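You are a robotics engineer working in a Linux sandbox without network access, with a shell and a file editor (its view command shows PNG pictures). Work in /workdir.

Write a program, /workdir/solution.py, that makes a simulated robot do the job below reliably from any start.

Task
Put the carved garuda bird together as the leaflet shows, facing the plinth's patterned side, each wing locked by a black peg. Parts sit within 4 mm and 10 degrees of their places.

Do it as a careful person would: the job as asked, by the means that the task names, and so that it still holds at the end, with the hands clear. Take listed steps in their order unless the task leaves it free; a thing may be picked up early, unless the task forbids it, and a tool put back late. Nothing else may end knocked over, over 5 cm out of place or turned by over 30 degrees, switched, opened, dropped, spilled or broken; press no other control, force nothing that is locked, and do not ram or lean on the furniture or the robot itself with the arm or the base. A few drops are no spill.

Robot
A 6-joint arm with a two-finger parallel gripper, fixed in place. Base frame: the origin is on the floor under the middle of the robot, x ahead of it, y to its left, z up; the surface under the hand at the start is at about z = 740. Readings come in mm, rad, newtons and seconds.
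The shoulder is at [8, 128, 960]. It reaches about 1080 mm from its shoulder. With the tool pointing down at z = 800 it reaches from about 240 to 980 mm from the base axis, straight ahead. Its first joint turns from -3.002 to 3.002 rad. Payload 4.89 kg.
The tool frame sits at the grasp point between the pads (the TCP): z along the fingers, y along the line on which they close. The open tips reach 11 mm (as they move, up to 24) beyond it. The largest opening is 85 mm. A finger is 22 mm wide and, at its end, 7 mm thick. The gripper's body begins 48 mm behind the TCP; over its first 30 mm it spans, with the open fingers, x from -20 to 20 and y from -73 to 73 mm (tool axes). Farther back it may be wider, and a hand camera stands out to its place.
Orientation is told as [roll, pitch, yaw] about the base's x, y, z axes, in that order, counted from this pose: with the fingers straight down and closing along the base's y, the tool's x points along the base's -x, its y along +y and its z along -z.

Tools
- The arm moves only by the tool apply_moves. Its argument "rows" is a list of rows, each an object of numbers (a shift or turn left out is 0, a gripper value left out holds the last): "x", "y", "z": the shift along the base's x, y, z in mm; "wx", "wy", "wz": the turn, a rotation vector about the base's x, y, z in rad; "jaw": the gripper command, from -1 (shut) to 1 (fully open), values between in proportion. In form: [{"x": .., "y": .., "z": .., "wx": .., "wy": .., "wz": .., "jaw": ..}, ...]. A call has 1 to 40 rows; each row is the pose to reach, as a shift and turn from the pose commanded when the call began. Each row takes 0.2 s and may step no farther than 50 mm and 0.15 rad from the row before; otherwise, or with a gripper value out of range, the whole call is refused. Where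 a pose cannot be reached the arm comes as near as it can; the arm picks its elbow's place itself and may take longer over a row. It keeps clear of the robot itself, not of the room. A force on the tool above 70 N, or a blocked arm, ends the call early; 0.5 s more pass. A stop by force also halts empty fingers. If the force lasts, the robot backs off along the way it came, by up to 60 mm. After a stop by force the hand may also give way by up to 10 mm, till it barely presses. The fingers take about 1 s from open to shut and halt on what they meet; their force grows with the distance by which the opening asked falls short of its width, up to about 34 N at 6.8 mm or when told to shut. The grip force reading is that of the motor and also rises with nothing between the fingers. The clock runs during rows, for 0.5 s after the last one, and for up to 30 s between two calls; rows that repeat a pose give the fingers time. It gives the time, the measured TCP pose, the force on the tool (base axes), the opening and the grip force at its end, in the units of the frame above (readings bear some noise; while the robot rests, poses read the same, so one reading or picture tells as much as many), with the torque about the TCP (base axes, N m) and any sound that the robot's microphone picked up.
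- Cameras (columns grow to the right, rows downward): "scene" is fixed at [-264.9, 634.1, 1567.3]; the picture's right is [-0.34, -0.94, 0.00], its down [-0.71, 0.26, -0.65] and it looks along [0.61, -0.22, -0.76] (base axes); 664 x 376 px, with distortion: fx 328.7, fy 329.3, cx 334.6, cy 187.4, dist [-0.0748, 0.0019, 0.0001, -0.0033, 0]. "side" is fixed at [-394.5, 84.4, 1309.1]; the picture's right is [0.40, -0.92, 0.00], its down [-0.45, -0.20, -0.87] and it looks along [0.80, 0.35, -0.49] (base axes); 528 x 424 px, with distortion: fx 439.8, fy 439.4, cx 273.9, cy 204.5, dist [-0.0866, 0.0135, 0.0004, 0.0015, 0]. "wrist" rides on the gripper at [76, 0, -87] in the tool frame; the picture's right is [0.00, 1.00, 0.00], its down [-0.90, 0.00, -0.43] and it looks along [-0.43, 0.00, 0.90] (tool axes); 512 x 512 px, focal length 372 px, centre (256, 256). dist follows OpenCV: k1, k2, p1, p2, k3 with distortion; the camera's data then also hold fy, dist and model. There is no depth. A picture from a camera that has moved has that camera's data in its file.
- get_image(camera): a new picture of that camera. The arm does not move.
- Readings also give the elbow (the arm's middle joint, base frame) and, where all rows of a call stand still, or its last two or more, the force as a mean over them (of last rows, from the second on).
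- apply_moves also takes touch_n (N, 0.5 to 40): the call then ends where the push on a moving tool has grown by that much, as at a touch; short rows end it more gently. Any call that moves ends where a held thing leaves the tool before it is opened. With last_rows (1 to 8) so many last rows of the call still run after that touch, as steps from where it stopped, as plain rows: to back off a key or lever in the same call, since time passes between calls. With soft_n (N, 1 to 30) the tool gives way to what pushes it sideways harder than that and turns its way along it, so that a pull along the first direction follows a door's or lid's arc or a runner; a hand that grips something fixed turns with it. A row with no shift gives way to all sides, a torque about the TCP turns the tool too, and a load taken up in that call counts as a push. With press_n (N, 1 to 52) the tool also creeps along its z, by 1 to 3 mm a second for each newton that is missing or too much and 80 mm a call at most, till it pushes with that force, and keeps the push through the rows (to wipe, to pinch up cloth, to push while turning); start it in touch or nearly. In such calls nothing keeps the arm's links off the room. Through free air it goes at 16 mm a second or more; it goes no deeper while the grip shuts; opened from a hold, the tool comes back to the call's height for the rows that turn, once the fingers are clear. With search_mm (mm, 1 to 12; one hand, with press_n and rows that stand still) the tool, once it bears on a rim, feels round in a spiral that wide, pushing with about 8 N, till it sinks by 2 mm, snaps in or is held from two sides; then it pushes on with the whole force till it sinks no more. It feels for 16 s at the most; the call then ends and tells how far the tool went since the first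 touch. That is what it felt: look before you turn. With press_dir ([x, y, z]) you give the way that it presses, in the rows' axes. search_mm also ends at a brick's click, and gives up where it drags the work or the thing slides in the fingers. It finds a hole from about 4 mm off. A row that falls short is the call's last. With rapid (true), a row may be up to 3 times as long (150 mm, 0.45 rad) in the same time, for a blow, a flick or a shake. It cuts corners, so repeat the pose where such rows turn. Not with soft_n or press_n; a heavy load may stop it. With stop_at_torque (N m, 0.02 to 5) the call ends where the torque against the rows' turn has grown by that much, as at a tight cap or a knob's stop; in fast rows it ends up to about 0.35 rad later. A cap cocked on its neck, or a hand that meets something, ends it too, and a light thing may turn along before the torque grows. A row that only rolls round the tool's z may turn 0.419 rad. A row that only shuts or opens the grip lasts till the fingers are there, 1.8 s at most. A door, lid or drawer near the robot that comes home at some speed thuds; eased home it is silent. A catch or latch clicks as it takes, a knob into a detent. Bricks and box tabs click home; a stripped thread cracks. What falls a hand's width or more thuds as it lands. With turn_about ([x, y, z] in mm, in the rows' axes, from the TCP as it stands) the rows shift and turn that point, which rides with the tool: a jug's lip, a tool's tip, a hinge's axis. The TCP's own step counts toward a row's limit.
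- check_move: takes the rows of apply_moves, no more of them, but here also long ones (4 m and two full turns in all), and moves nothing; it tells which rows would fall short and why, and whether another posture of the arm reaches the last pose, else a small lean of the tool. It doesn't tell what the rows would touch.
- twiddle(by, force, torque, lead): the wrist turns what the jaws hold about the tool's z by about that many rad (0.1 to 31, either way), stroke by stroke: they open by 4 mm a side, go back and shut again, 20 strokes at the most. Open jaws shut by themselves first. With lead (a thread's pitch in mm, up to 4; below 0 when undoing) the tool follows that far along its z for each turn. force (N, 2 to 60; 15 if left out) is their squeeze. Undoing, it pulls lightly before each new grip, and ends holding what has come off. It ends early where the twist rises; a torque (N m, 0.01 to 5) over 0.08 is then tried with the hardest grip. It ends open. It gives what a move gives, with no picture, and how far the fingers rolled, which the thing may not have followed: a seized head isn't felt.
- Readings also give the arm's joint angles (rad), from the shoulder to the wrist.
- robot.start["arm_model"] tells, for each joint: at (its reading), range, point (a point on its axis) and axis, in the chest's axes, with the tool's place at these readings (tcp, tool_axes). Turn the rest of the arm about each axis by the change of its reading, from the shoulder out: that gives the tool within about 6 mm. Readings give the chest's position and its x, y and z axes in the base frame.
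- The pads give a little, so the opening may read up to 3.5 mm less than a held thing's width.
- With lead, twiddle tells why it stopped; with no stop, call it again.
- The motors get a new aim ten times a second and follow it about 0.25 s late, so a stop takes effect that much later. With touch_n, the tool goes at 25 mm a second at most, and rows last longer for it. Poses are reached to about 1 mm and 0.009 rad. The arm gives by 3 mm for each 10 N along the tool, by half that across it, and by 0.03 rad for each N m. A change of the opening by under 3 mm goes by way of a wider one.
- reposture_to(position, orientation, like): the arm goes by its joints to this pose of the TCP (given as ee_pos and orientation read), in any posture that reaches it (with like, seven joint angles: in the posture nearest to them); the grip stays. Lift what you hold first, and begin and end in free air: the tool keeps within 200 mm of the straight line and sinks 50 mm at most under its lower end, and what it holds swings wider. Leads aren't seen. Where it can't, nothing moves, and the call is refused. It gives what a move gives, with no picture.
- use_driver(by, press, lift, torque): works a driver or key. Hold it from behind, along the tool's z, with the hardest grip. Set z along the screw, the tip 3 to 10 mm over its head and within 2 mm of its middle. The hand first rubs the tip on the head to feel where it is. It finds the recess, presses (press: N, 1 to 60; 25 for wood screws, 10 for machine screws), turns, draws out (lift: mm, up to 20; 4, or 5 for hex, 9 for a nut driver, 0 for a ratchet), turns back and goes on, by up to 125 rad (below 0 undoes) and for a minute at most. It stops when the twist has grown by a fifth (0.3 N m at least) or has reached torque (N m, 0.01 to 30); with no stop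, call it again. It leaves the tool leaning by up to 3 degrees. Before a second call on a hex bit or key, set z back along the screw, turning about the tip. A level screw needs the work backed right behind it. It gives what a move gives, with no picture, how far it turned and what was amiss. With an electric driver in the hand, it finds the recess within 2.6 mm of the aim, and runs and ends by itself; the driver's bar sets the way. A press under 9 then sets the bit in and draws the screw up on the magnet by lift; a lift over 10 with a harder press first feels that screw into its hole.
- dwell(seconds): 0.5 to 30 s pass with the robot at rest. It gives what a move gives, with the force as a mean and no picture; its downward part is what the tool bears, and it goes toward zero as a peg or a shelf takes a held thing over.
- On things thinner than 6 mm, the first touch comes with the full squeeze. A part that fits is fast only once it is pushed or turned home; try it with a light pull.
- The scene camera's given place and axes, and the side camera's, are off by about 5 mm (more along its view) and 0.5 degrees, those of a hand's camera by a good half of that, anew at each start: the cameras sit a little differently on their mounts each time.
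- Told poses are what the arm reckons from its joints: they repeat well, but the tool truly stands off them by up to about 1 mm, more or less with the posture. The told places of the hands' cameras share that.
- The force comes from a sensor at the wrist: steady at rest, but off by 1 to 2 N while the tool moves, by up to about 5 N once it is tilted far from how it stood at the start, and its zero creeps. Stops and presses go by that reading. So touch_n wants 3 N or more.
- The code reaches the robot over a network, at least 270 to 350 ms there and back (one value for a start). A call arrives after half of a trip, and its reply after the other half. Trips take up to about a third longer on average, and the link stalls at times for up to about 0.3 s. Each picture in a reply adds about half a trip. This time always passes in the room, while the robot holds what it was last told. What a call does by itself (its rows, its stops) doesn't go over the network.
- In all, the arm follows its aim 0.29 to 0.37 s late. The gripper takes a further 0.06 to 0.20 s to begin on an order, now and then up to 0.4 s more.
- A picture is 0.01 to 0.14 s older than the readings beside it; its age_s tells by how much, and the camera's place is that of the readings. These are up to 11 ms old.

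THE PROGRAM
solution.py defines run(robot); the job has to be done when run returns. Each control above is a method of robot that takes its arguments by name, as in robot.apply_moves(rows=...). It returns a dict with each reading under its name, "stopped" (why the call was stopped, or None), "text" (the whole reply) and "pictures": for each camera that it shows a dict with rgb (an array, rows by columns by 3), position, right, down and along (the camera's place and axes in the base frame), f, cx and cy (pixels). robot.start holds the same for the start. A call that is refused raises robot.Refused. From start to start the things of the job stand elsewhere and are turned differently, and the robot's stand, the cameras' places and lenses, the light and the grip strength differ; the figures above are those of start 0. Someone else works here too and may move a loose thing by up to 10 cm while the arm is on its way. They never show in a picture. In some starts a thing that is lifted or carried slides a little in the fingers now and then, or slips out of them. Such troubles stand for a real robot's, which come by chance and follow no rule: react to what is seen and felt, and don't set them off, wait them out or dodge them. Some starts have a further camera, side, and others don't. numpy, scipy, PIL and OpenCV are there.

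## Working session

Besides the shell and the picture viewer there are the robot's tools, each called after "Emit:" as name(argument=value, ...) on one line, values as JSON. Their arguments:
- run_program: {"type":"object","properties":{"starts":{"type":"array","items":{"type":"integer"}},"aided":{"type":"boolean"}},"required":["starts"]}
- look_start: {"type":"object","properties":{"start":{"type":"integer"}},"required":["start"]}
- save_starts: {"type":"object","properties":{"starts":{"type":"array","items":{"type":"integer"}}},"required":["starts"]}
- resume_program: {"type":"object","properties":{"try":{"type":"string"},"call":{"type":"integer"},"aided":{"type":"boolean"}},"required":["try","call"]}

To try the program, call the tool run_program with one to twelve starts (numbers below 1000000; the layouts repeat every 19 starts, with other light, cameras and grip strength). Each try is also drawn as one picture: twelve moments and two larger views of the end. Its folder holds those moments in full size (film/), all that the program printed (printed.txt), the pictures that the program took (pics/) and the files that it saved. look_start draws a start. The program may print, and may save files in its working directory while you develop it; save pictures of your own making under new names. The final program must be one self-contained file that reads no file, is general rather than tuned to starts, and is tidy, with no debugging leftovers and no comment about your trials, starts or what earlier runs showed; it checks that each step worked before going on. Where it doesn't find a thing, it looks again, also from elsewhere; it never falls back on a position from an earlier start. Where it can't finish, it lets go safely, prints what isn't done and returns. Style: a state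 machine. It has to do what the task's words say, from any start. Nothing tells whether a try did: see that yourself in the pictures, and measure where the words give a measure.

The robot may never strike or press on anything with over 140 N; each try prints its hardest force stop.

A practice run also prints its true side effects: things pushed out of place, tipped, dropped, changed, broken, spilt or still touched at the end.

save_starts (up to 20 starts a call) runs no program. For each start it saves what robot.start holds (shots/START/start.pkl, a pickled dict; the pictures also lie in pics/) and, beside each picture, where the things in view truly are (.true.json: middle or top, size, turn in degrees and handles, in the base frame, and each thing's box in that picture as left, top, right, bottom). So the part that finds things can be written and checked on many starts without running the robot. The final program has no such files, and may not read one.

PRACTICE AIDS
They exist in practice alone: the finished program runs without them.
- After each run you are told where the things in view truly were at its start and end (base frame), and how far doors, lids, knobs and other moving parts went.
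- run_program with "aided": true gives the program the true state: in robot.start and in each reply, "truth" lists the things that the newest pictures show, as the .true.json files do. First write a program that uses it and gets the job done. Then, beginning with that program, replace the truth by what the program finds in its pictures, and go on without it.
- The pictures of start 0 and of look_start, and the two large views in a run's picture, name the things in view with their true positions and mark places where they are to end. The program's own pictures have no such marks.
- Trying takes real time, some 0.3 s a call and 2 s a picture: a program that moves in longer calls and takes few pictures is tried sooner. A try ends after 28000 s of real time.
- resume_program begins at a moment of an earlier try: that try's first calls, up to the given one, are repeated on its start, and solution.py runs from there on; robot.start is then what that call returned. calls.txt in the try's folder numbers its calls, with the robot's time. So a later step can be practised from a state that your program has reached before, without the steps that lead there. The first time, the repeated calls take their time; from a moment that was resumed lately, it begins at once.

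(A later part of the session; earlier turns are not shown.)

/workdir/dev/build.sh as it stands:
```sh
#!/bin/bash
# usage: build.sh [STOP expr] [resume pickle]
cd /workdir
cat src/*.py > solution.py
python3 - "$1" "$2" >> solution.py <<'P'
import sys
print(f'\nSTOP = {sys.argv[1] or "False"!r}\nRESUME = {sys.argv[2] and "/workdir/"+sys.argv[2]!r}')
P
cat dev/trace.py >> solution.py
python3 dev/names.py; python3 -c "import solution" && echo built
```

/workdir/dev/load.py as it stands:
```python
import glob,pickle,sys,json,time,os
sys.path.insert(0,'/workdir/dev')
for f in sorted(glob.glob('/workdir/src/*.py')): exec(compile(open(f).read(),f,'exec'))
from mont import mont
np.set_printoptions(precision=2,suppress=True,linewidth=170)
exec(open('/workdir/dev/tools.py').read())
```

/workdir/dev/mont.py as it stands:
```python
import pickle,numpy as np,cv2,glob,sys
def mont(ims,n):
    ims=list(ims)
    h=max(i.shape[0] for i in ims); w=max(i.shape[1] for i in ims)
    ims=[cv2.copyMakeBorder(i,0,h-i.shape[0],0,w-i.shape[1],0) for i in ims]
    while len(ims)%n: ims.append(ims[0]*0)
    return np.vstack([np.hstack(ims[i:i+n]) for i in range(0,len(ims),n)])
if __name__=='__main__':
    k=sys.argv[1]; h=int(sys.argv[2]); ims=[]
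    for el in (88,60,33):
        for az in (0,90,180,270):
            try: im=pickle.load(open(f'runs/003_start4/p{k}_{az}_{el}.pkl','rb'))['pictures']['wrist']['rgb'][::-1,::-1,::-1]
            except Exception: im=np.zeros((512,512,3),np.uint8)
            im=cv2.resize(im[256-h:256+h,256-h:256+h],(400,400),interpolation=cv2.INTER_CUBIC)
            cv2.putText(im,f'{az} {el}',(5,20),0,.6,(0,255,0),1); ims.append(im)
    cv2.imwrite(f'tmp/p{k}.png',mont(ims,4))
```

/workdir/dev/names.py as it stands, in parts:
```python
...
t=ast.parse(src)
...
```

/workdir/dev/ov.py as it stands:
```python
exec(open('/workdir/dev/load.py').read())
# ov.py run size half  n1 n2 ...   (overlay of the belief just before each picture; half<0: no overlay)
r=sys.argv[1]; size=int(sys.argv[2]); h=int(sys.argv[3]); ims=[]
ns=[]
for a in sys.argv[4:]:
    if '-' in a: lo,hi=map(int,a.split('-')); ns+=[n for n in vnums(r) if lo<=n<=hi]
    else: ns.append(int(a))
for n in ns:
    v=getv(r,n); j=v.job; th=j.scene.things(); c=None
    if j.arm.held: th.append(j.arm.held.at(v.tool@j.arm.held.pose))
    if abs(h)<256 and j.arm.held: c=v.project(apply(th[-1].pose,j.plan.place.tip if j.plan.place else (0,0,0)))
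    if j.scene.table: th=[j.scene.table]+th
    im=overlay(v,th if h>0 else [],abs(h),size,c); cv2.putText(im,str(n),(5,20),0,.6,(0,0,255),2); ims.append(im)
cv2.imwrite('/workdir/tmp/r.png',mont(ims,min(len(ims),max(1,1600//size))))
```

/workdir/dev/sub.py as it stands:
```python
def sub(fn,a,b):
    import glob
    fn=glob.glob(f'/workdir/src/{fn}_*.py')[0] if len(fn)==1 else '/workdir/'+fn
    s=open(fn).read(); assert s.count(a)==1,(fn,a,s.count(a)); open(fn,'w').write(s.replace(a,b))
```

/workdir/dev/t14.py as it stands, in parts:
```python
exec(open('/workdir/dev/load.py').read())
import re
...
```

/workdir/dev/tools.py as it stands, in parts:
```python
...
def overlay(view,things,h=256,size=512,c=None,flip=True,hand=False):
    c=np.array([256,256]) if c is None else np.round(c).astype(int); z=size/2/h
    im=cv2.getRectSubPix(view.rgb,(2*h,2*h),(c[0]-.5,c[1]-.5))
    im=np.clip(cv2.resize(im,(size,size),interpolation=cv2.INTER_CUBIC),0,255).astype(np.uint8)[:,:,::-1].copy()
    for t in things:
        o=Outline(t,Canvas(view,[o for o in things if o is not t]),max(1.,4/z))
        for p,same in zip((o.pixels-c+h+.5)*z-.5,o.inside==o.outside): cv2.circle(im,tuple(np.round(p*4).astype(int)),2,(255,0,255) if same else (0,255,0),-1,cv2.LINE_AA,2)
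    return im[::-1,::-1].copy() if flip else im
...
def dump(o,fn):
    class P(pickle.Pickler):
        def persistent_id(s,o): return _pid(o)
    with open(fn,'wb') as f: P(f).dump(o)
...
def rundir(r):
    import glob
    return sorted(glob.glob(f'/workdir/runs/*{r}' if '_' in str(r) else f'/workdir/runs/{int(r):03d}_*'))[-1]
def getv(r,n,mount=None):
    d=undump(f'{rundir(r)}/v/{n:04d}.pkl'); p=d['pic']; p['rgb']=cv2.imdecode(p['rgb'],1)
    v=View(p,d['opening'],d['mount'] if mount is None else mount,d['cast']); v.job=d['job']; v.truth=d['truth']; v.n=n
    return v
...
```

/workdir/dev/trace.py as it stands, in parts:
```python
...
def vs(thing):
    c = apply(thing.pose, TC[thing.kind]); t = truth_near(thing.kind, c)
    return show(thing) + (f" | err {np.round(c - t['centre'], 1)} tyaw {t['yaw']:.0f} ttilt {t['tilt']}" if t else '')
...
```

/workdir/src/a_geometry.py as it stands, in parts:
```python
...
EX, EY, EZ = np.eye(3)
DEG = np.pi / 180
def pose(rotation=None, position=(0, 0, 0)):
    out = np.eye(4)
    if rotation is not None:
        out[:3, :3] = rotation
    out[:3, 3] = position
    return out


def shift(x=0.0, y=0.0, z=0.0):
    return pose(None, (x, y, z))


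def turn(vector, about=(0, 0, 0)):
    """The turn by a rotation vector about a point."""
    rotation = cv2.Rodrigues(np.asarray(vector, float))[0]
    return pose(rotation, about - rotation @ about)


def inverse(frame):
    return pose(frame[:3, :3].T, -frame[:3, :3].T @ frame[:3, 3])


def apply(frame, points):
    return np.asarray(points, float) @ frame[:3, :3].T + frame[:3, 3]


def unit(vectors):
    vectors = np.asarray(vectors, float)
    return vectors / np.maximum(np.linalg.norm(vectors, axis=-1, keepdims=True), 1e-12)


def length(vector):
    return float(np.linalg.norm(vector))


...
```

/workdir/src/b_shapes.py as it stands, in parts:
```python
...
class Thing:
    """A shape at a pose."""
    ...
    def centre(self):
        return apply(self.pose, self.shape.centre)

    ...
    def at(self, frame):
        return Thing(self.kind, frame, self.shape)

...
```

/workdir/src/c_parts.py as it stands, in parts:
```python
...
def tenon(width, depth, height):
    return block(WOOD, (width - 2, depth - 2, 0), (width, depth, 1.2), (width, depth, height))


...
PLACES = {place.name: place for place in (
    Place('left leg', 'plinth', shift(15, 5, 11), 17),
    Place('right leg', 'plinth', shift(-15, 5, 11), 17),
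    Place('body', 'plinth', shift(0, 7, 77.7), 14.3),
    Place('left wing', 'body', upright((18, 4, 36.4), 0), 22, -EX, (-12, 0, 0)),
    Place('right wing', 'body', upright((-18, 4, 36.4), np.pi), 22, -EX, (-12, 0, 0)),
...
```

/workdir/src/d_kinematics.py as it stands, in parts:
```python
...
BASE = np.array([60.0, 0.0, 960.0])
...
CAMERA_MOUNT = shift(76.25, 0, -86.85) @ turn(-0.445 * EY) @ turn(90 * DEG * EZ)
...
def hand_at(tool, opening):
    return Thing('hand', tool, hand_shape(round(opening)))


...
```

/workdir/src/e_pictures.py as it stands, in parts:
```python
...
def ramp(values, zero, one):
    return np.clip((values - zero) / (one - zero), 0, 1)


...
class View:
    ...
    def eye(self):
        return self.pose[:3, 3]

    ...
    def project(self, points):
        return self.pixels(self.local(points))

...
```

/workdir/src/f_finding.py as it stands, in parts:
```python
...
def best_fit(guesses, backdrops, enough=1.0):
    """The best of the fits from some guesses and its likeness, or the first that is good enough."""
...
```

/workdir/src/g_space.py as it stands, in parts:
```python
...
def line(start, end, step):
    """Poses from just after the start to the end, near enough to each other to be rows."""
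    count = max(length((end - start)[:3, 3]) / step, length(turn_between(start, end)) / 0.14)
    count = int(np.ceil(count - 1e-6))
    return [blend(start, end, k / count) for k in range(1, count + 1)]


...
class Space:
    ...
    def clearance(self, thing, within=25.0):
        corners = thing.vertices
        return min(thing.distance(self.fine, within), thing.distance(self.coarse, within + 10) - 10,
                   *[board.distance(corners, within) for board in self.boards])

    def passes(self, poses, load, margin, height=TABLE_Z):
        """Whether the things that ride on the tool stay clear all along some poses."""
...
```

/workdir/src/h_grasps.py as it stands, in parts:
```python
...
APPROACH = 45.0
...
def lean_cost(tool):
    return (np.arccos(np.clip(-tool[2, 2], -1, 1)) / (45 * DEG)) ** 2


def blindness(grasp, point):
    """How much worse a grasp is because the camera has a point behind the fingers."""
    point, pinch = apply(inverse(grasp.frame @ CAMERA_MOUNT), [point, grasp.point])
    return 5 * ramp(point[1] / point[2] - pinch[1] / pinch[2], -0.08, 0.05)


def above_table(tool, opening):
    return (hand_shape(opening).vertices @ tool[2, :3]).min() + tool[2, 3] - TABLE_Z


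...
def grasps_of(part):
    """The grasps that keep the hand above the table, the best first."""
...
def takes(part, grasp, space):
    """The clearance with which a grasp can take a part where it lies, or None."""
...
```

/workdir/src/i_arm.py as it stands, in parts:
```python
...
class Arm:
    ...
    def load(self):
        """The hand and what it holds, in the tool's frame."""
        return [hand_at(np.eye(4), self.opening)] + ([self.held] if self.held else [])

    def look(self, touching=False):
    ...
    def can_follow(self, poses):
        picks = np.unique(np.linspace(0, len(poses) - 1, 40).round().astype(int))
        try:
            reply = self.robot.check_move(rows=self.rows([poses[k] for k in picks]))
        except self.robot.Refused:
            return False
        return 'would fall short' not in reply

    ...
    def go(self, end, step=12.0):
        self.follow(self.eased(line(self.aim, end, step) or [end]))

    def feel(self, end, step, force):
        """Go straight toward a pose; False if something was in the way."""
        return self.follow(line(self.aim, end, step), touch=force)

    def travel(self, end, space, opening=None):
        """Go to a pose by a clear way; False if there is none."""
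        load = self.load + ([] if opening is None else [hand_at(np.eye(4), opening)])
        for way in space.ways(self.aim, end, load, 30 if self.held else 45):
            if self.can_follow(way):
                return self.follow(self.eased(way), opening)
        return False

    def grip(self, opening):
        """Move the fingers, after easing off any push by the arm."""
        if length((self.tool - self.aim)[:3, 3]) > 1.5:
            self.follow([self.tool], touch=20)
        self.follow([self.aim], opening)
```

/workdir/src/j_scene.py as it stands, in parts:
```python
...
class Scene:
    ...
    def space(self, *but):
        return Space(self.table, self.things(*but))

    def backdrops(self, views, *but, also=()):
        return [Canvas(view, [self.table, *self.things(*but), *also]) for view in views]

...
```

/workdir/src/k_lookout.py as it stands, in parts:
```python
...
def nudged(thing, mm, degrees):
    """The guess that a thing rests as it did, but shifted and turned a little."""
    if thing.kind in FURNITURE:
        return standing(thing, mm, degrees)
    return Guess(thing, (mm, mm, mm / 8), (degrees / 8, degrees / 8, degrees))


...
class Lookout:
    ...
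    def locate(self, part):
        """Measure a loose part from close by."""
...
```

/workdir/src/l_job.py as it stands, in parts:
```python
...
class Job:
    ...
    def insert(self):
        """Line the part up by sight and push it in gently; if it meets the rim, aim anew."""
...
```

```bash
cd /workdir && W=150 dev/lg 021_start4 185 199 "fit_held|sight|move" | head -60; python3 dev/ov.py 021_start4 400 110 188 192 194 196
```

```text
 #185 move 12 [ -0.3 0. -45.1] j9.0 t6 -> [733.0, 408.7, 784.6] F[0.2, 0.2, 0.3] w31.2 
 #186 move 1 [0. 0. 0.] j-1.0 tNone -> [733.0, 408.7, 784.6] F[0.8, -0.1, 1.0] w7.2 
 best 0.73 [fit_held 1] wing [736.5 409. 792.9] yaw 1.2 tilt 0.1 | err [-1.5 0. -0.1] tyaw 2 ttilt 0
 #188 move 6 [ 0. 0. 25.] j9.0 tNone -> [733.4, 408.9, 809.6] F[0.0, -0.4, -0.2] w7.2 
 #190 move 40 [-402.2 117.3 180. ] j9.0 tNone -> [331.5, 526.0, 989.5] F[0.1, -0.5, 0.0] w7.2 
 #191 move 11 [ -71. 20.7 -110.5] j9.0 tNone -> [260.4, 547.1, 879.0] F[0.1, 0.4, 0.4] w7.2 
 best 0.60 [fit_held 1] wing [255.5 548.9 887. ] yaw 170.7 tilt 0.0 | err [ 5.5 -0.1 8. ] tyaw 171 ttilt 12
 best 0.62 [fit_held 1] wing [256.2 548.8 889.4] yaw 170.7 tilt 0.1 | err [ 6.2 -0.2 10.4] tyaw 171 ttilt 12
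 best 0.63 [fit_held 1] wing [256.1 548.8 889. ] yaw 170.8 tilt 0.1 | err [ 6.1 -0.2 10. ] tyaw 171 ttilt 12
 best 0.62 [fit_held 1] wing [256. 548.8 888.8] yaw 170.8 tilt 0.1 | err [ 6. -0.2 9.8] tyaw 171 ttilt 12
 best 0.64 [fit_held 1] wing [255.8 548.9 888.8] yaw 170.8 tilt 1.3 | err [ 5.8 -0.1 9.8] tyaw 171 ttilt 12
 best 0.63 [fit_held 1] wing [255.7 548.9 888.6] yaw 170.8 tilt 1.6 | err [ 5.7 -0.1 9.6] tyaw 171 ttilt 12
 best 0.63 [fit_held 1] wing [255.7 548.9 888.6] yaw 170.8 tilt 1.7 | err [ 5.7 -0.1 9.6] tyaw 171 ttilt 12
 best 0.56 [fit_held 1] wing [261.2 548.1 892.8] yaw 170.5 tilt 15.5 | err [11.2 -0.9 13.8] tyaw 171 ttilt 12
 best 0.60 [fit_held 1] wing [258.3 548.5 893.8] yaw 170.8 tilt 7.0 | err [ 8.3 -0.5 14.8] tyaw 171 ttilt 12
 best 0.67 [fit_held 1] wing [253.2 549.2 884.7] yaw 170.8 tilt 8.4 | err [3.2 0.2 5.7] tyaw 171 ttilt 12
 best 0.65 [fit_held 1] wing [251.3 549.5 879.3] yaw 170.8 tilt 14.6 | err [1.3 0.5 0.3] tyaw 171 ttilt 12
 best 0.12 [fit_held 1] wing [256.3 550.1 891.9] yaw 146.7 tilt 0.5 | err [ 6.3 1.1 12.9] tyaw 171 ttilt 12
 best 0.19 [fit_held 1] wing [256. 549.3 892. ] yaw 160.4 tilt 0.5 | err [ 6. 0.3 13. ] tyaw 171 ttilt 12
 best 0.15 [fit_held 1] wing [255.8 548. 888.5] yaw -178.6 tilt 0.3 | err [ 5.8 -1. 9.5] tyaw 171 ttilt 12
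 best 0.05 [fit_held 1] wing [256.1 547.5 887.4] yaw -166.8 tilt 0.2 | err [ 6.1 -1.5 8.4] tyaw 171 ttilt 12
 sight 0.8s out 25.2 gap 47.2 tipoff [47.24 -0.42 2.08] ang 0.1 inhand [0. 0. 0.] [0. 0. 0.]
 #193 move 7 [18.9 -3.5 -1. ] j9.0 t8 -> [279.3, 543.5, 878.2] F[-0.1, -0.2, 0.0] w7.2 
 best 0.67 [fit_held 1] wing [275.1 544.9 888.3] yaw 170.7 tilt 0.0 | err [ 6.1 -0.1 10.3] tyaw 171 ttilt 12
 sight 0.4s out 6.1 gap 28.1 tipoff [28.07 0.07 1.16] ang 0.1 inhand [-0.11 0.01 -0. ] [-0. 0.01 0.01]
 #195 move 15 [29.6 -4.8 -0. ] j9.0 t5 -> [302.9, 539.3, 878.9] F[-1.5, -0.1, 0.9] w7.2 row 15: TOUCH
 sight 0.7s out -8.4 gap 13.6 tipoff [13.63 -0.76 1.8 ] ang 0.2 inhand [-0.11 0.01 -0. ] [-0. 0.01 0.01]
 #197 move 6 [-20.6 3.8 -0.9] j9.0 tNone -> [283.0, 542.6, 877.1] F[0.6, -0.2, 0.2] w7.2 
 #198 move 3 [ 6.2 -2.5 2.1] j9.0 t8 -> [289.0, 540.9, 878.9] F[0.2, 0.6, -0.4] w7.2 
 best 0.64 [fit_held 1] wing [284.8 542.4 889. ] yaw 170.7 tilt 0.0 | err [ 5.8 0.4 10. ] tyaw 171 ttilt 12
 sight 0.4s out -1.1 gap 20.9 tipoff [20.87 0.85 1.74] ang 0.2 inhand [-0.09 0.01 -0. ] [0. 0.02 0.01]Traceback (most recent call last):
  File "/workdir/dev/ov.py", line 9, in <module>
    v=getv(r,n); j=v.job; th=j.scene.things(); c=None
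  File "<string>", line 71, in getv
  File "<string>", line 66, in undump
FileNotFoundError: [Errno 2] No such file or directory: '/workdir/runs/021_start4/v/0188.pkl'
```

View /workdir/tmp/r.png

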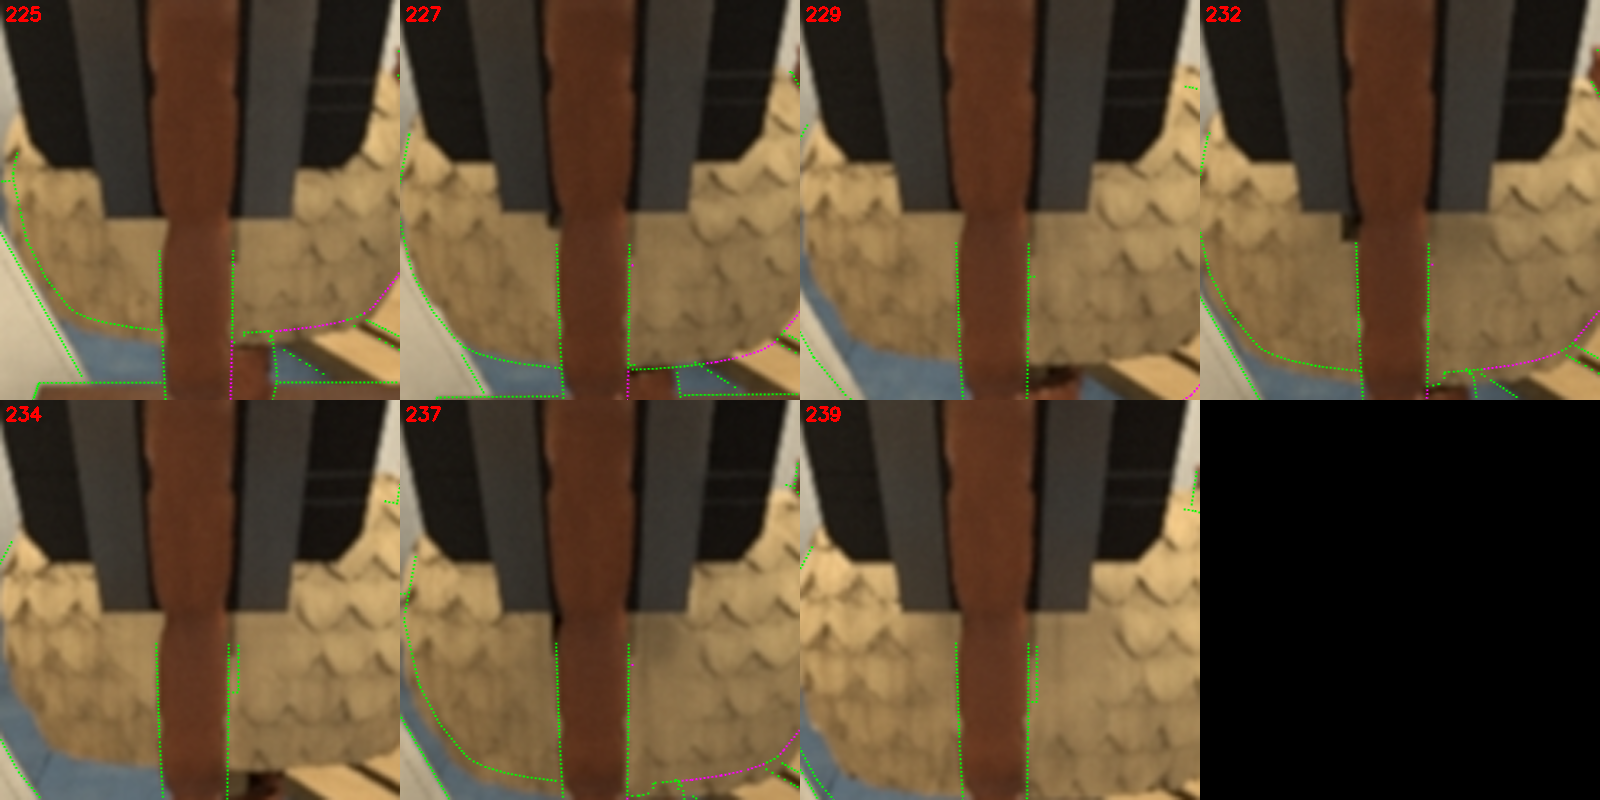

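```bash
cd /workdir && python3 dev/ov.py 021_start4 520 -256 187 192 257
```

```text
(no output)
```

View /workdir/tmp/r.png

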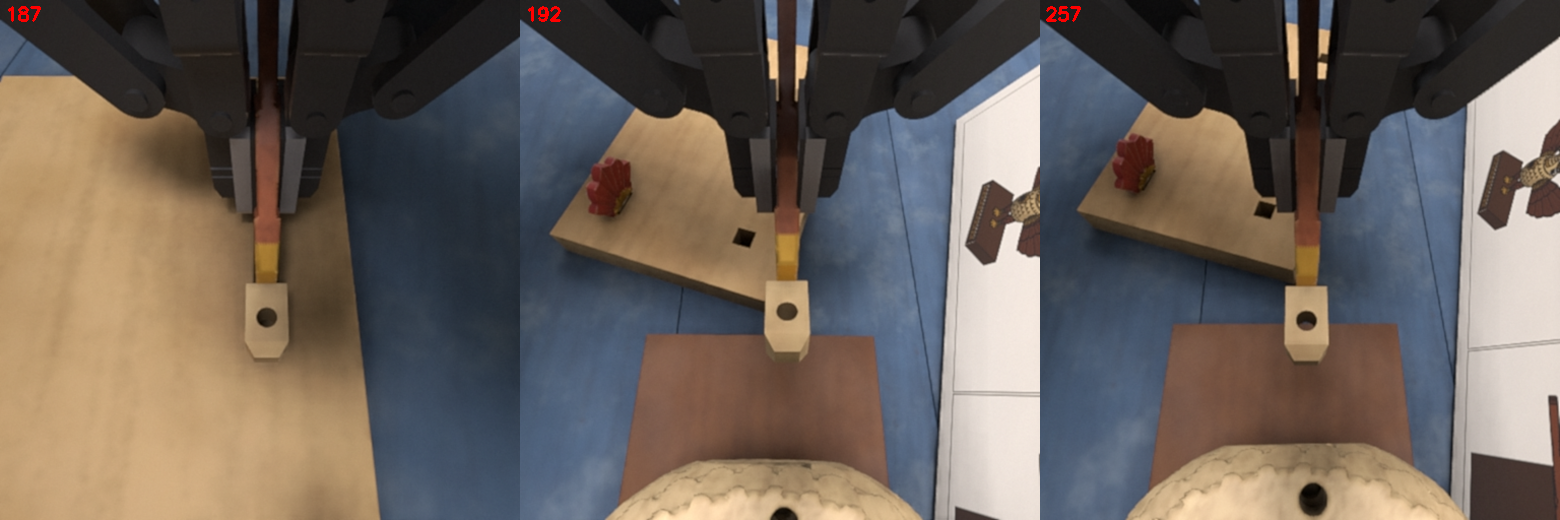

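```bash
cd /workdir; grep -E "^== (INSERT)" runs/021_start5/log.txt | awk '{print $3,$4}' | tr '\n' ' '; grep -hE " lean " runs/021_start[3-6]/log.txt | grep -v wing | sed 's/  */ /g' | awk '{k=$0; sub(/ w[0-9]+ .*/,"",k); sub(/left |right /,"",k); t=$0; sub(/.*cost/,"cost",t); print k, t}' | sort | uniq -c | cut -c1-130
ns=$(grep -E "^== (INSERT)" runs/021_start5/log.txt | grep -vE "wing" | awk '{print substr($4,2)+1}' | tail -8| tr '\n' ' '); python3 dev/ov.py 021_start5 400 -130 $ns
```

```text
leg #103 leg #134 body #165 wing #205 wing #237 peg #268 peg #299 tail #330 neck #361 head #392 crest #424       1  None cost 1.0 short 0.0 tcp [ 8.07 -19. 37.5 ] z [-0.39 0.92 -0. ] y [0.92 0.39 0. ] lean 0/6
      1  None cost 1.2 short 0.0 tcp [18.6 -8.95 42.5 ] z [-0.9 0.43 -0. ] y [0.43 0.9 0. ] lean 7/7
      1  None cost 11.3 short 0.0 tcp [-22.55 -10.24 12.8 ] z [ 0.88 0.4 -0.26] y [ 0.41 -0.91 0. ] lean 25/9
      1  None cost 5.0 short 0.0 tcp [ 13.96 -18.45 47. ] z [-0.6 0.8 -0. ] y [0.8 0.6 0. ] lean 0/16
      1  None cost 5.0 short 0.0 tcp [-22.8 3.93 47. ] z [ 0.99 -0.17 -0. ] y [-0.17 -0.99 0. ] lean 0/14
      3  body cost 0.0 short 0 tcp [ 0. 0. 37.77] z [ 0. 0. -1.] y [-1. 0. 0.] lean 0/0
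      1  body cost 0.0 short 0 tcp [ 0. 0. 37.77] z [ 0. 0. -1.] y [1. 0. 0.] lean 0/0
      2  crest cost 0.2 short 0 tcp [ 0. 0. 43.63] z [ 0. 0. -1.] y [ 0. -1. 0.] lean 0/0
      1  crest cost 0.3 short 0 tcp [-4.05 0. 43.1 ] z [ 0.26 0. -0.97] y [0. 1. 0.] lean 15/15
      2  head cost 0.0 short 0 tcp [ 0. 0. 25.35] z [ 0. 0. -1.] y [-1. 0. 0.] lean 0/0
      1  head cost 0.0 short 0 tcp [ 0. 0. 25.35] z [ 0. 0. -1.] y [1. 0. 0.] lean 0/0
      2  leg cost 0.0 short 0 tcp [ 0. 0. 67.32] z [ 0. 0. -1.] y [-0. -1. 0.] lean 0/0
      1  leg cost 0.0 short 0 tcp [ 0. 0. 67.32] z [ 0. 0. -1.] y [-0.87 0.5 0. ] lean 0/0
      4  leg cost 0.0 short 0 tcp [ 0. 0. 67.32] z [ 0. 0. -1.] y [0. 1. 0.] lean 0/0
      1  leg cost 0.0 short 0 tcp [ 0. 0. 67.32] z [ 0. 0. -1.] y [0.5 0.87 0. ] lean 0/0
      1  neck cost 0.2 short 0 tcp [ 0. 0. 52.42] z [ 0. 0. -1.] y [-1. 0. 0.] lean 0/0
      2  neck cost 0.2 short 0 tcp [ 0. 0. 52.42] z [ 0. 0. -1.] y [0. 1. 0.] lean 0/0
      1  peg cost 0.0 short 12.0 tcp [ 0. 0. 48.14] z [ 0. 0. -1.] y [-0.5 -0.87 0. ] lean 1/0
      1  peg cost 2.2 short 12.0 tcp [ 0.95 -20.51 47.14] z [-0.03 0.71 -0.71] y [-1. -0.05 0. ] lean 38/45
      2  peg cost 2.2 short 12.0 tcp [ 7.86 -18.97 47.14] z [-0.27 0.65 -0.71] y [-0.92 -0.38 0. ] lean 39/45
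      1  peg cost 2.2 short 12.0 tcp [ 8.74 -18.58 47.14] z [-0.3 0.64 -0.71] y [-0.9 -0.43 0. ] lean 38/45
      1  peg cost 2.2 short 12.0 tcp [-18.97 -7.86 47.14] z [ 0.65 0.27 -0.71] y [-0.38 0.92 0. ] lean 39/45
      1  peg cost 2.2 short 12.0 tcp [-18.97 7.86 47.14] z [ 0.65 -0.27 -0.71] y [0.38 0.92 0. ] lean 39/45
      1  peg cost 2.2 short 12.0 tcp [18.97 -7.86 47.14] z [-0.65 0.27 -0.71] y [-0.38 -0.92 0. ] lean 39/45
      1  peg cost 2.2 short 12.0 tcp [20.2 3.69 47.14] z [-0.7 -0.13 -0.71] y [ 0.18 -0.98 0. ] lean 38/45
      1  peg cost 2.5 short 12.0 tcp [ 16.16 -12.67 47.14] z [-0.56 0.44 -0.71] y [-0.62 -0.79 0. ] lean 44/45
      1  peg cost 2.5 short 12.0 tcp [20.53 -0.02 47.14] z [-0.71 0. -0.71] y [-0. -1. 0.] lean 45/45
      1  peg cost 2.5 short 12.0 tcp [20.53 0.47 47.14] z [-0.71 -0.02 -0.71] y [ 0.02 -1. 0. ] lean 45/45
      1  peg cost 2.9 short 9.0 tcp [15.86 -7. 52.13] z [-0.46 0.2 -0.87] y [-0.4 -0.91 0. ] lean 53/30
      1  tail cost 0.0 short 0 tcp [ 0. 0. 72.63] z [ 0. 0. -1.] y [ 0. -1. 0.] lean 0/0
      2  tail cost 0.0 short 0 tcp [ 0. 0. 72.63] z [ 0. 0. -1.] y [0. 1. 0.] lean 0/0
```

View /workdir/tmp/r.png

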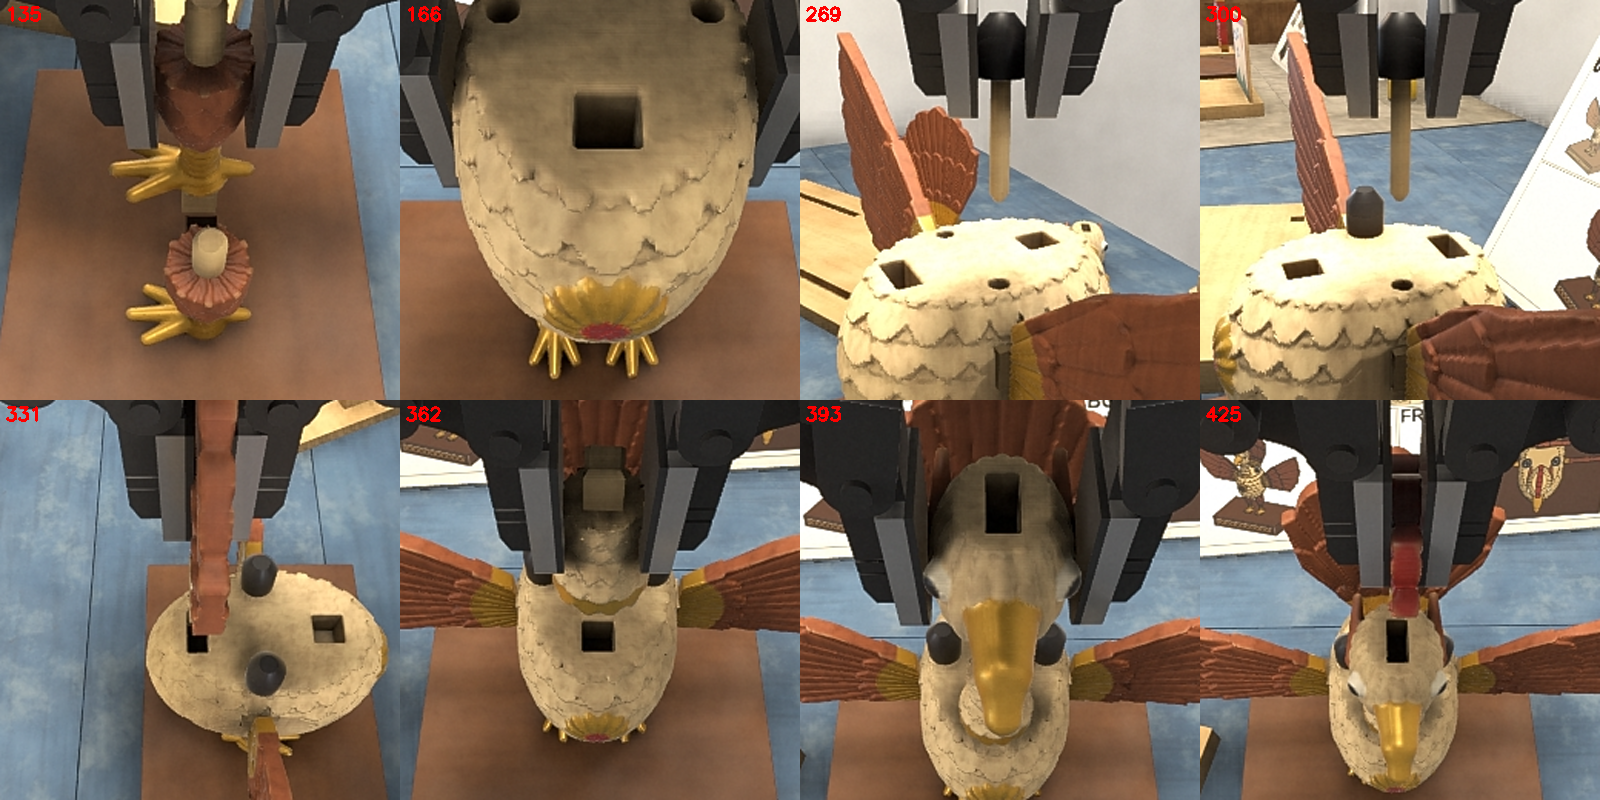

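```bash
cd /workdir && W=150 dev/lg 021_start2 277 352 "move|sight|^==|SEATED|^[A-Z_]+:|lean|fit_held" | grep -v "j1.0" | awk '/fit_held/{if(c++>0)next} !/fit_held/{c=0} {print}' | sed 's/clock.*//; s/j9.0 //; s/tNone //' | head -64
```

```text
== APPROACH peg #278 
APPROACH: the peg is out of reach
== RECOVER peg #278 
 #279 move 6 [-9.5 9.5 26.8] t15 -> [254.5, 656.5, 829.8] F[0.6, -0.2, 0.6] w85.2 
== CHOOSE peg #279 
== LOCATE peg #279 
== APPROACH peg #288 
 right peg w12 open 36/28 lift 25 cost 2.5 short 12.0 tcp [17.89 10.09 47.14] z [-0.62 -0.35 -0.71] y [ 0.49 -0.87 0. ] lean 45/45
 #290 move 14 [19.6 65.3 -1.8] j-0.2 -> [0.0, 515.4, 798.8] F[0.7, -2.3, -0.9] w36.0 
== PICK peg #290 
 #292 move 12 [ 4.1 -30.8 -32. ] t6 -> [3.6, 485.0, 766.4] F[0.6, -1.7, -0.8] w36.0 
 #293 move 1 [0. 0. 0.] j-1.0 -> [3.8, 484.7, 766.4] F[0.5, -1.6, -0.5] w12.3 
 best 0.87 [fit_held 1] peg [ 7.2 460.4 746.4] yaw -112.5 tilt 90.0 | err [ 0.2 -0.6 0.4] tyaw -173 ttilt 90
== CARRY peg #294 
 #295 move 6 [ 0. 0. 25.] -> [3.9, 484.5, 791.7] F[0.3, -1.8, -1.4] w12.3 
 #297 move 37 [418.3 68.2 153.9] -> [422.4, 553.1, 946.0] F[0.3, 1.0, 2.8] w12.3 
== INSERT peg #297 
 best 0.79 [fit_held 1] peg [442.3 550.7 921.9] yaw 146.4 tilt 0.3 | err [-0.7 -1.3 0.9] tyaw 91 ttilt 10
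 sight 0.9s out 24.1 gap 56.1 tipoff [-3.27 -1.37 56.12] ang 0.4 inhand [-0. 0. 0.] [0. 0. 0.]
 #299 move 7 [ -3.5 0.6 -17.9] t8 -> [419.0, 553.0, 928.1] F[0.9, 1.3, 2.2] w12.3 
 best 0.79 [fit_held 1] peg [441.9 550.5 903.3] yaw 146.4 tilt 0.3 | err [ 2.9 -0.5 0.3] tyaw 91 ttilt 10
 sight 0.4s out 6.2 gap 38.2 tipoff [-0.07 0.93 38.15] ang 0.3 inhand [-0.01 -0.03 0. ] [-0.01 0.01 0.01]
 #301 move 14 [ 0.4 0.4 -28. ] t5 -> [419.2, 554.1, 910.0] F[0.4, 1.5, 2.1] w12.3 row 11: TOUCH
 sight 0.3s out -11.9 gap 20.1 tipoff [ 0.05 0.17 20.11] ang 0.2 inhand [-0.01 -0.03 0. ] [-0.01 0.01 0.01]
== PRESS peg #302 
 #303 move 7 [ 0. 0. -10.] t6 -> [419.1, 553.4, 907.2] F[0.4, 1.4, 2.0] w12.3 row 6: TOUCH
 sight 0.4s out -14.7 gap 17.3 tipoff [-0.14 0.21 17.32] ang 0.3 inhand [-0.01 -0.03 0. ] [-0.01 0.01 0.01]
 #305 move 6 [ 0. 0. -8.3] t9 -> [418.9, 554.2, 905.7] F[0.3, 0.9, 3.6] w12.3 row 6: TOUCH
 sight 0.4s out -15.9 gap 16.1 tipoff [-0.64 -0.42 16.07] ang 0.6 inhand [-0.01 -0.03 0. ] [-0.01 0.01 0.01]
 #307 move 6 [ 0. 0. -8.1] t12 -> [419.6, 553.4, 902.7] F[0.3, 1.5, 2.3] w12.3 row 6: TOUCH
 sight 0.4s out -18.9 gap 13.1 tipoff [-2.11 -0.88 13.12] ang 0.6 inhand [-0.01 -0.03 0. ] [-0.01 0.01 0.01]
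== RELEASE peg #308 
 #309 move 1 [0. 0. 0.] j-0.3 -> [419.6, 553.5, 903.1] F[0.0, 1.2, 2.2] w27.9 
 #310 move 9 [-32. 2.5 31.6] -> [387.4, 556.5, 934.8] F[0.4, 1.2, 1.9] w27.9 
== CHECK peg #310 
 SEATED right peg like 0.61 gap 13.83 beside 0.13 ang 4.0 peg [444. 550.8 878.8] yaw 8.0 tilt 4.0 | err [ 6. -0.2 -1.2] tyaw 91 ttilt 34
== CHOOSE peg #316 
== APPROACH peg #316 
 right peg w12 open 36/28 lift 25 cost 0.2 short 6.0 tcp [ 0. 0. 53.14] z [ 0. 0. -1.] y [0. 1. 0.] lean 4/0
 #318 move 21 [-15.1 -38.3 -11.4] j-0.2 -> [448.6, 552.2, 953.0] F[0.2, 0.6, 0.2] w36.0 
== PICK peg #318 
 #320 move 12 [ -2.9 -1.7 -44.9] t6 -> [446.1, 550.6, 908.4] F[-0.1, 0.5, 0.8] w36.0 
 #321 move 1 [0. 0. 0.] j-1.0 -> [446.1, 550.6, 908.5] F[0.1, 0.4, 1.0] w12.3 
 best 0.64 [fit_held 1] peg [444.6 549.7 878.8] yaw 7.9 tilt 4.0 | err [ 5.6 0.7 -1.2] tyaw 96 ttilt 34
== PRESS peg #322 
 #323 move 7 [ 0. -0. -9.7] t6 -> [446.0, 551.0, 907.5] F[0.2, 0.5, 0.9] w12.3 row 5: TOUCH
 sight 0.3s out -19.2 gap 12.8 tipoff [ 0.73 -0.36 12.82] ang 3.9 inhand [-0. 0. 0.] [0. 0. 0.]
 #325 move 7 [ 0. -0. -9.8] t9 -> [446.2, 550.8, 907.0] F[0.0, 0.1, 1.0] w12.3 row 6: TOUCH
 sight 0.4s out -19.7 gap 12.3 tipoff [ 0.25 -0.36 12.27] ang 3.9 inhand [-0. 0. 0.] [0. 0. 0.]
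 #327 move 7 [ 0. -0. -10.3] t12 -> [446.4, 551.2, 905.0] F[-0.4, -0.1, 1.0] w12.3 row 7: TOUCH
 sight 0.4s out -21.7 gap 10.3 tipoff [ 0.46 -0.46 10.26] ang 3.9 inhand [-0. 0. 0.] [0. 0. 0.]
== RELEASE peg #328 
 #329 move 1 [0. 0. 0.] j-0.3 -> [446.4, 551.3, 905.1] F[-0.1, 0.2, 0.8] w27.9 
 #330 move 9 [ 3.1 0.7 44.9] -> [448.7, 551.1, 950.0] F[-0.5, 0.2, 0.0] w27.9 
== CHECK peg #330 
 SEATED right peg like 0.54 gap 11.77 beside 0.14 ang 4.3 peg [444.5 549.4 876.8] yaw 8.2 tilt 4.3 | err [ 6.5 -0.6 -1.2] tyaw 92 ttilt 39
== CHOOSE peg #336 
== APPROACH peg #336 
 right peg w12 open 36/28 lift 25 cost 0.6 short 3.0 tcp [ 0. 0. 56.14] z [ 0. 0. -1.] y [0. 1. 0.] lean 4/0
 #338 move 19 [-14.3 36.4 -10.4] j-0.2 -> [449.9, 548.8, 953.4] F[0.1, -0.6, 0.4] w35.6 
== PICK peg #338 
 #340 move 12 [ -3. 1.6 -44.5] t6 -> [447.2, 549.9, 909.6] F[-0.1, 0.6, 0.6] w35.6 
 #341 move 1 [0. 0. 0.] j-1.0 -> [447.2, 550.0, 909.6] F[-0.2, 0.0, 0.5] w12.3 
 best 0.69 [fit_held 1] peg [444.9 550.4 876.7] yaw 8.2 tilt 4.3 | err [ 6.9 1.4 -1.3] tyaw 89 ttilt 39
```

```bash
cd /workdir && cat dev/sub.py; ls runs/021_start4/s | head -3; ls runs/021_start3/s | head -3; ls runs/021_start5/s | head -6; cat src/a_geometry.py | sed -n 1,30p
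python3 - <<'E'
import sys; sys.path.insert(0,'/workdir/dev')
from sub import sub
sub('h','''def blindness(grasp, point):
    """How much worse a grasp is because the camera has a point behind the fingers."""
    point, pinch = apply(inverse(grasp.frame @ CAMERA_MOUNT), [point, grasp.point])
    return 5 * ramp(point[1] / point[2] - pinch[1] / pinch[2], -0.08, 0.05)
''','''def blindness(grasp, place):
    """How much worse a grasp is because the fingers or the part itself hide its tenon."""
    camera = grasp.frame @ CAMERA_MOUNT
    tip, pinch = apply(inverse(camera), [place.tip, grasp.point])
    slant = np.arccos(unit(place.tip - camera[:3, 3]) @ place.way)
    return (8 * ramp(tip[1] / tip[2] - pinch[1] / pinch[2], -0.08, 0.05)
            + 3 * ramp(slant, 47 * DEG, 30 * DEG) * (place.kind in OVERHANGING))
''')
sub('h','blindness(grasp, place.tip)','blindness(grasp, place)')
sub('h',"LOOSE_DEPTH = {'peg': 12.0}\n","LOOSE_DEPTH = {'peg': 12.0}\nOVERHANGING = ('tail', 'neck', 'crest')\n")
E
cat > dev/exp8.py <<'E'
def exp(job):
    rng=np.random.default_rng(TAP.n); arm,sc=job.arm,job.scene; os.makedirs('d',exist_ok=True)
    for name,count in (('tail',7),('wing',6),('crest',6),('neck',6),('leg',4),('peg',5),('head',4),('body',3)):
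      try:
        place=[p for p in PLACES.values() if p.kind==name][0]
        c=[t for t in sc.loose if t.kind==name]
        if not c: continue
        part=min(c,key=lambda t:abs(length(t.centre[:2]-BASE[:2])-600)); job.part=part; job.lookout.locate(part); sp=sc.space(part)
        G=[g for g in grasps_of(part) if (place.tip-g.point)@place.way>place.depth]
        G.sort(key=lambda g:g.cost+blindness(g,place)+lean_cost(g.frame))
        g=next(g for g in G if takes(part,g,sp) and arm.travel(part.pose@g.frame@shift(z=-APPROACH),sc.space(),g.opening))
        print('GRASP',name,g.frame[:3,3],g.frame[:3,2]); noted=inverse(g.frame); pinch=shift(*apply(noted,g.point)); S=[]
        for k in range(count):
            s,a=(0,0) if k==0 else (rng.random()*8,rng.uniform(-14,14))
            down=unit(-noted[:3,2]*(1,0,1))
            if name=='peg': s/=2; a/=1.3
            motion=shift(*down*s)@turn(a*DEG*EY); held=pinch@motion@inverse(pinch)@noted
            if name in('peg','head','body'):
                arm.go(part.pose@g.frame@shift(z=-25),8); part.pose=best_fit([nudged(part,2,5)],sc.backdrops([arm.look()],part))[0].pose
            tool=part.pose@inverse(held)
            tool=shift(z=max(0,.7-above_table(tool,g.width)))@tool
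            if sp.clearance(hand_at(tool,g.width))<.5: continue
            arm.go(tool,6); arm.grip(0); v0=arm.look(True); home=arm.aim
            arm.go(shift(z=45)@home,8); up=arm.aim
            for _ in range(20):
                far=shift(*rng.normal(size=2)*15,40)@turn(rng.uniform(-1.5,1.5)*EZ,up[:3,3])@up
                if name=='peg': far=far@turn(EY*rng.uniform(-1.2,1.2))
                if sp.passes(line(up,far,10),[hand_at(np.eye(4),g.width),part.at(held)],8) and arm.can_follow(line(up,far,10)): break
            else: far=up
            arm.go(far,20); v1=arm.look(True); arm.go(up,20); arm.go(shift(z=22)@home,10); arm.feel(home,3,8); arm.grip(g.opening)
            S.append(dict(n0=v0.n,n1=v1.n,held=inverse(v0.tool)@part.pose,point=g.point,s=s,a=a,kind=name)); print('SAMPLE',name,k,round(s,1),round(a,1),v0.n,v1.n,vs(part))
        pickle.dump(S,open(f'd/{name}.pkl','wb')); arm.go(arm.aim@shift(z=-APPROACH),8)
      except Exception:
        traceback.print_exc(file=sys.stdout); arm.grip(50); arm.go(shift(z=60)@arm.aim)
E
f=$(ls runs/021_start4/s/*CHOOSE* | head -1); dev/build.sh "exec(open('/workdir/dev/exp8.py').read(),globals()) or exp(job) or True" $f; echo $f
```

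```text
def sub(fn,a,b):
    import glob
    fn=glob.glob(f'/workdir/src/{fn}_*.py')[0] if len(fn)==1 else '/workdir/'+fn
    s=open(fn).read(); assert s.count(a)==1,(fn,a,s.count(a)); open(fn,'w').write(s.replace(a,b))
0000_SURVEY.pkl
0047_CHOOSE.pkl
0047_LOCATE.pkl
0000_SURVEY.pkl
0050_CHOOSE.pkl
0050_LOCATE.pkl
0000_SURVEY.pkl
0056_CHOOSE.pkl
0056_SEARCH.pkl
0085_CHOOSE.pkl
0085_LOCATE.pkl
0094_APPROACH.pkl
import collections
import copy
import enum
import functools
import itertools

import cv2
import numpy as np
from scipy import ndimage
from scipy.spatial import ConvexHull, KDTree
from scipy.spatial.transform import Rotation

# ----------------------------------------------------------------------------
# Geometry. Poses are 4 x 4 matrices; lengths are in mm and angles in rad.
# ----------------------------------------------------------------------------

EX, EY, EZ = np.eye(3)
DEG = np.pi / 180


def pose(rotation=None, position=(0, 0, 0)):
    out = np.eye(4)
    if rotation is not None:
        out[:3, :3] = rotation
    out[:3, 3] = position
    return out


def shift(x=0.0, y=0.0, z=0.0):
    return pose(None, (x, y, z))
built
runs/021_start4/s/0047_CHOOSE.pkl
```

Emit:
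resume_program(try="021_start4", call=47, aided=true)

```text
start 4: the program ran to its end; ended at 961 s after 508 calls; force stops 0; side effects: none; picture: runs/022_start4/film.png
truly, at the start (base frame, mm): bird plinth middle [370.0, 517.0, 754.0], turned -9.0 degrees; carved bird body middle [287.0, 373.0, 768.0], turned 66.0 degrees; bird leg middle [-17.0, 601.0, 780.0], turned 170.0 degrees; carved wing middle [637.0, 501.0, 793.0], turned -179.0 degrees; black locking peg middle [-85.0, 650.0, 746.0], turned -109.0 degrees; bird leg middle [32.0, 372.0, 780.0], turned -16.0 degrees; carved wing middle [738.0, 408.0, 793.0], turned 1.0 degrees; black locking peg middle [-18.0, 439.0, 746.0], turned -76.0 degrees; fan-shaped tail middle [589.0, 400.0, 807.0], turned 1.0 degrees; bird neck middle [178.0, 359.0, 768.0], turned -53.0 degrees; beaked bird head middle [396.0, 324.0, 756.0], turned 63.0 degrees; red crest middle [185.0, 453.0, 773.0], turned -27.0 degrees; leg holder middle [137.0, 525.0, 751.0], turned -27.0 degrees; bird leaflet middle [365.0, 714.0, 873.0], turned -23.0 degrees
truly, at the end (base frame, mm): bird plinth middle [370.0, 517.0, 754.0], turned -9.0 degrees; carved bird body middle [287.0, 372.0, 768.0], turned 66.0 degrees; bird leg middle [-16.0, 601.0, 780.0], turned 170.0 degrees; carved wing middle [645.0, 462.0, 763.0], turned 177.0 degrees; black locking peg middle [-105.0, 660.0, 745.0], turned -123.0 degrees; bird leg middle [32.0, 372.0, 780.0], turned -16.0 degrees; carved wing middle [739.0, 409.0, 793.0], turned 2.0 degrees; black locking peg middle [-18.0, 439.0, 746.0], turned -76.0 degrees; fan-shaped tail middle [589.0, 400.0, 807.0], turned 1.0 degrees; bird neck middle [178.0, 357.0, 768.0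], turned -53.0 degrees; beaked bird head middle [395.0, 323.0, 756.0], turned 67.0 degrees; red crest middle [186.0, 453.0, 773.0], turned -27.0 degrees; leg holder middle [137.0, 525.0, 751.0], turned -27.0 degrees; bird leaflet middle [365.0, 714.0, 873.0], turned -23.0 degrees; wing holder middle [678.0, 452.0, 753.0], turned 2.0 degrees
END CHOOSE undone ['left leg', 'right leg', 'body', 'left wing', 'right wing', 'left peg', 'right peg', 'tail', 'neck', 'head', 'crest'] clock 960.5 cpu 24 real 587 MB 217
```

```bash
cd /workdir && grep -E "GRASP|SAMPLE|Error|Mishap" runs/022_start4/log.txt | sed 's/  */ /g' | awk '/GRASP/{print;next}{print $2,$3,$4,$5,$6,$7,$(NF-2),$NF}' | tr '\n' ';'
cat > dev/t15.py <<'E'
exec(open('/workdir/dev/load.py').read())
r=sys.argv[1]; ims=[]
for kind in sys.argv[2:]:
    S=pickle.load(open(f'{rundir(r)}/d/{kind}.pkl','rb'))
    for s,n in [(S[0],S[0]['n0'])]+[(s,s['n1']) for s in S[:4]]:
        v=getv(r,n); t=Thing(kind,v.tool@s['held']); im=overlay(v,[],100,320,v.project(apply(t.pose,s['point']*.6))); cv2.putText(im,f"{n} {s['s']:.0f} {s['a']:.0f}",(5,20),0,.6,(0,0,255),2); ims.append(im)
cv2.imwrite('/workdir/tmp/r.png',mont(ims,5))
E
python3 dev/t15.py 022_start4 tail crest neck
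```

```text
GRASP tail [ 5.32 0. 71.21] [-0.5 0. -0.87];tail 0 0 0 61 65 1 0;tail 1 0.8 13.1 72 76 2 0;tail 2 4.1 -9.0 83 87 2 0;tail 3 6.6 3.1 94 98 2 0;tail 4 7.2 -8.6 105 109 2 0;tail 5 0.9 7.2 116 120 1 0;tail 6 5.8 5.5 127 131 1 0;GRASP wing [48. 0. 24.63] [ 0. 0. -1.];wing 0 0 0 151 155 -178 10;wing 1 0.2 -12.6 162 166 -178 0;wing 2 7.6 -0.4 173 177 -178 0;Mishap(stopped or 'the arm fell short of aim');the arm fell short of its of aim;GRASP crest [ 7.82 0. 41.54] [-0.5 0. -0.87];crest 0 0 0 206 210 -28 0;crest 1 7.1 -12.7 217 221 -28 0;crest 2 2.1 -12.4 228 232 -28 0;crest 3 4.7 5.6 239 243 -27 0;crest 4 3.6 11.5 250 254 -27 0;crest 5 3.7 -5.7 261 265 -27 0;GRASP neck [ 6.68 -3.86 50.36] [-0.43 0.25 -0.87];neck 0 0 0 284 288 -53 0;neck 1 5.5 -0.8 295 299 -53 0;neck 2 3.6 12.8 306 310 -53 0;neck 3 3.8 8.3 317 321 -53 0;neck 4 1.4 11.2 328 332 -53 0;neck 5 7.0 -1.5 339 343 -53 0;GRASP leg [ 0. 0. 67.32] [ 0. 0. -1.];leg 0 0 0 362 366 170 0;leg 1 1.0 -10.5 373 377 170 0;leg 2 4.8 3.2 384 388 170 0;leg 3 6.8 -2.4 395 399 170 0;GRASP peg [-10.64 -18.37 38.01] [ 0.48 0.84 -0.26];peg 0 0.0 0.0 420 424 -109 90;Mishap(stopped or 'the arm fell short of aim');stopped in row 9: the held the one;GRASP head [ 0. 0. 25.35] [ 0. 0. -1.];head 0 0 0 456 460 67 0;head 1 1.5 -10.5 469 473 67 0;head 2 1.2 -3.8 482 486 67 0;head 3 2.2 -10.6 495 499 67 0;GRASP body [ 0. 0. 37.77] [ 0. 0. -1.];body 0 0 0 520 524 66 0;body 1 4.5 -8.4 533 537 66 0;body 2 7.1 1.0 546 550 66 0;
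```

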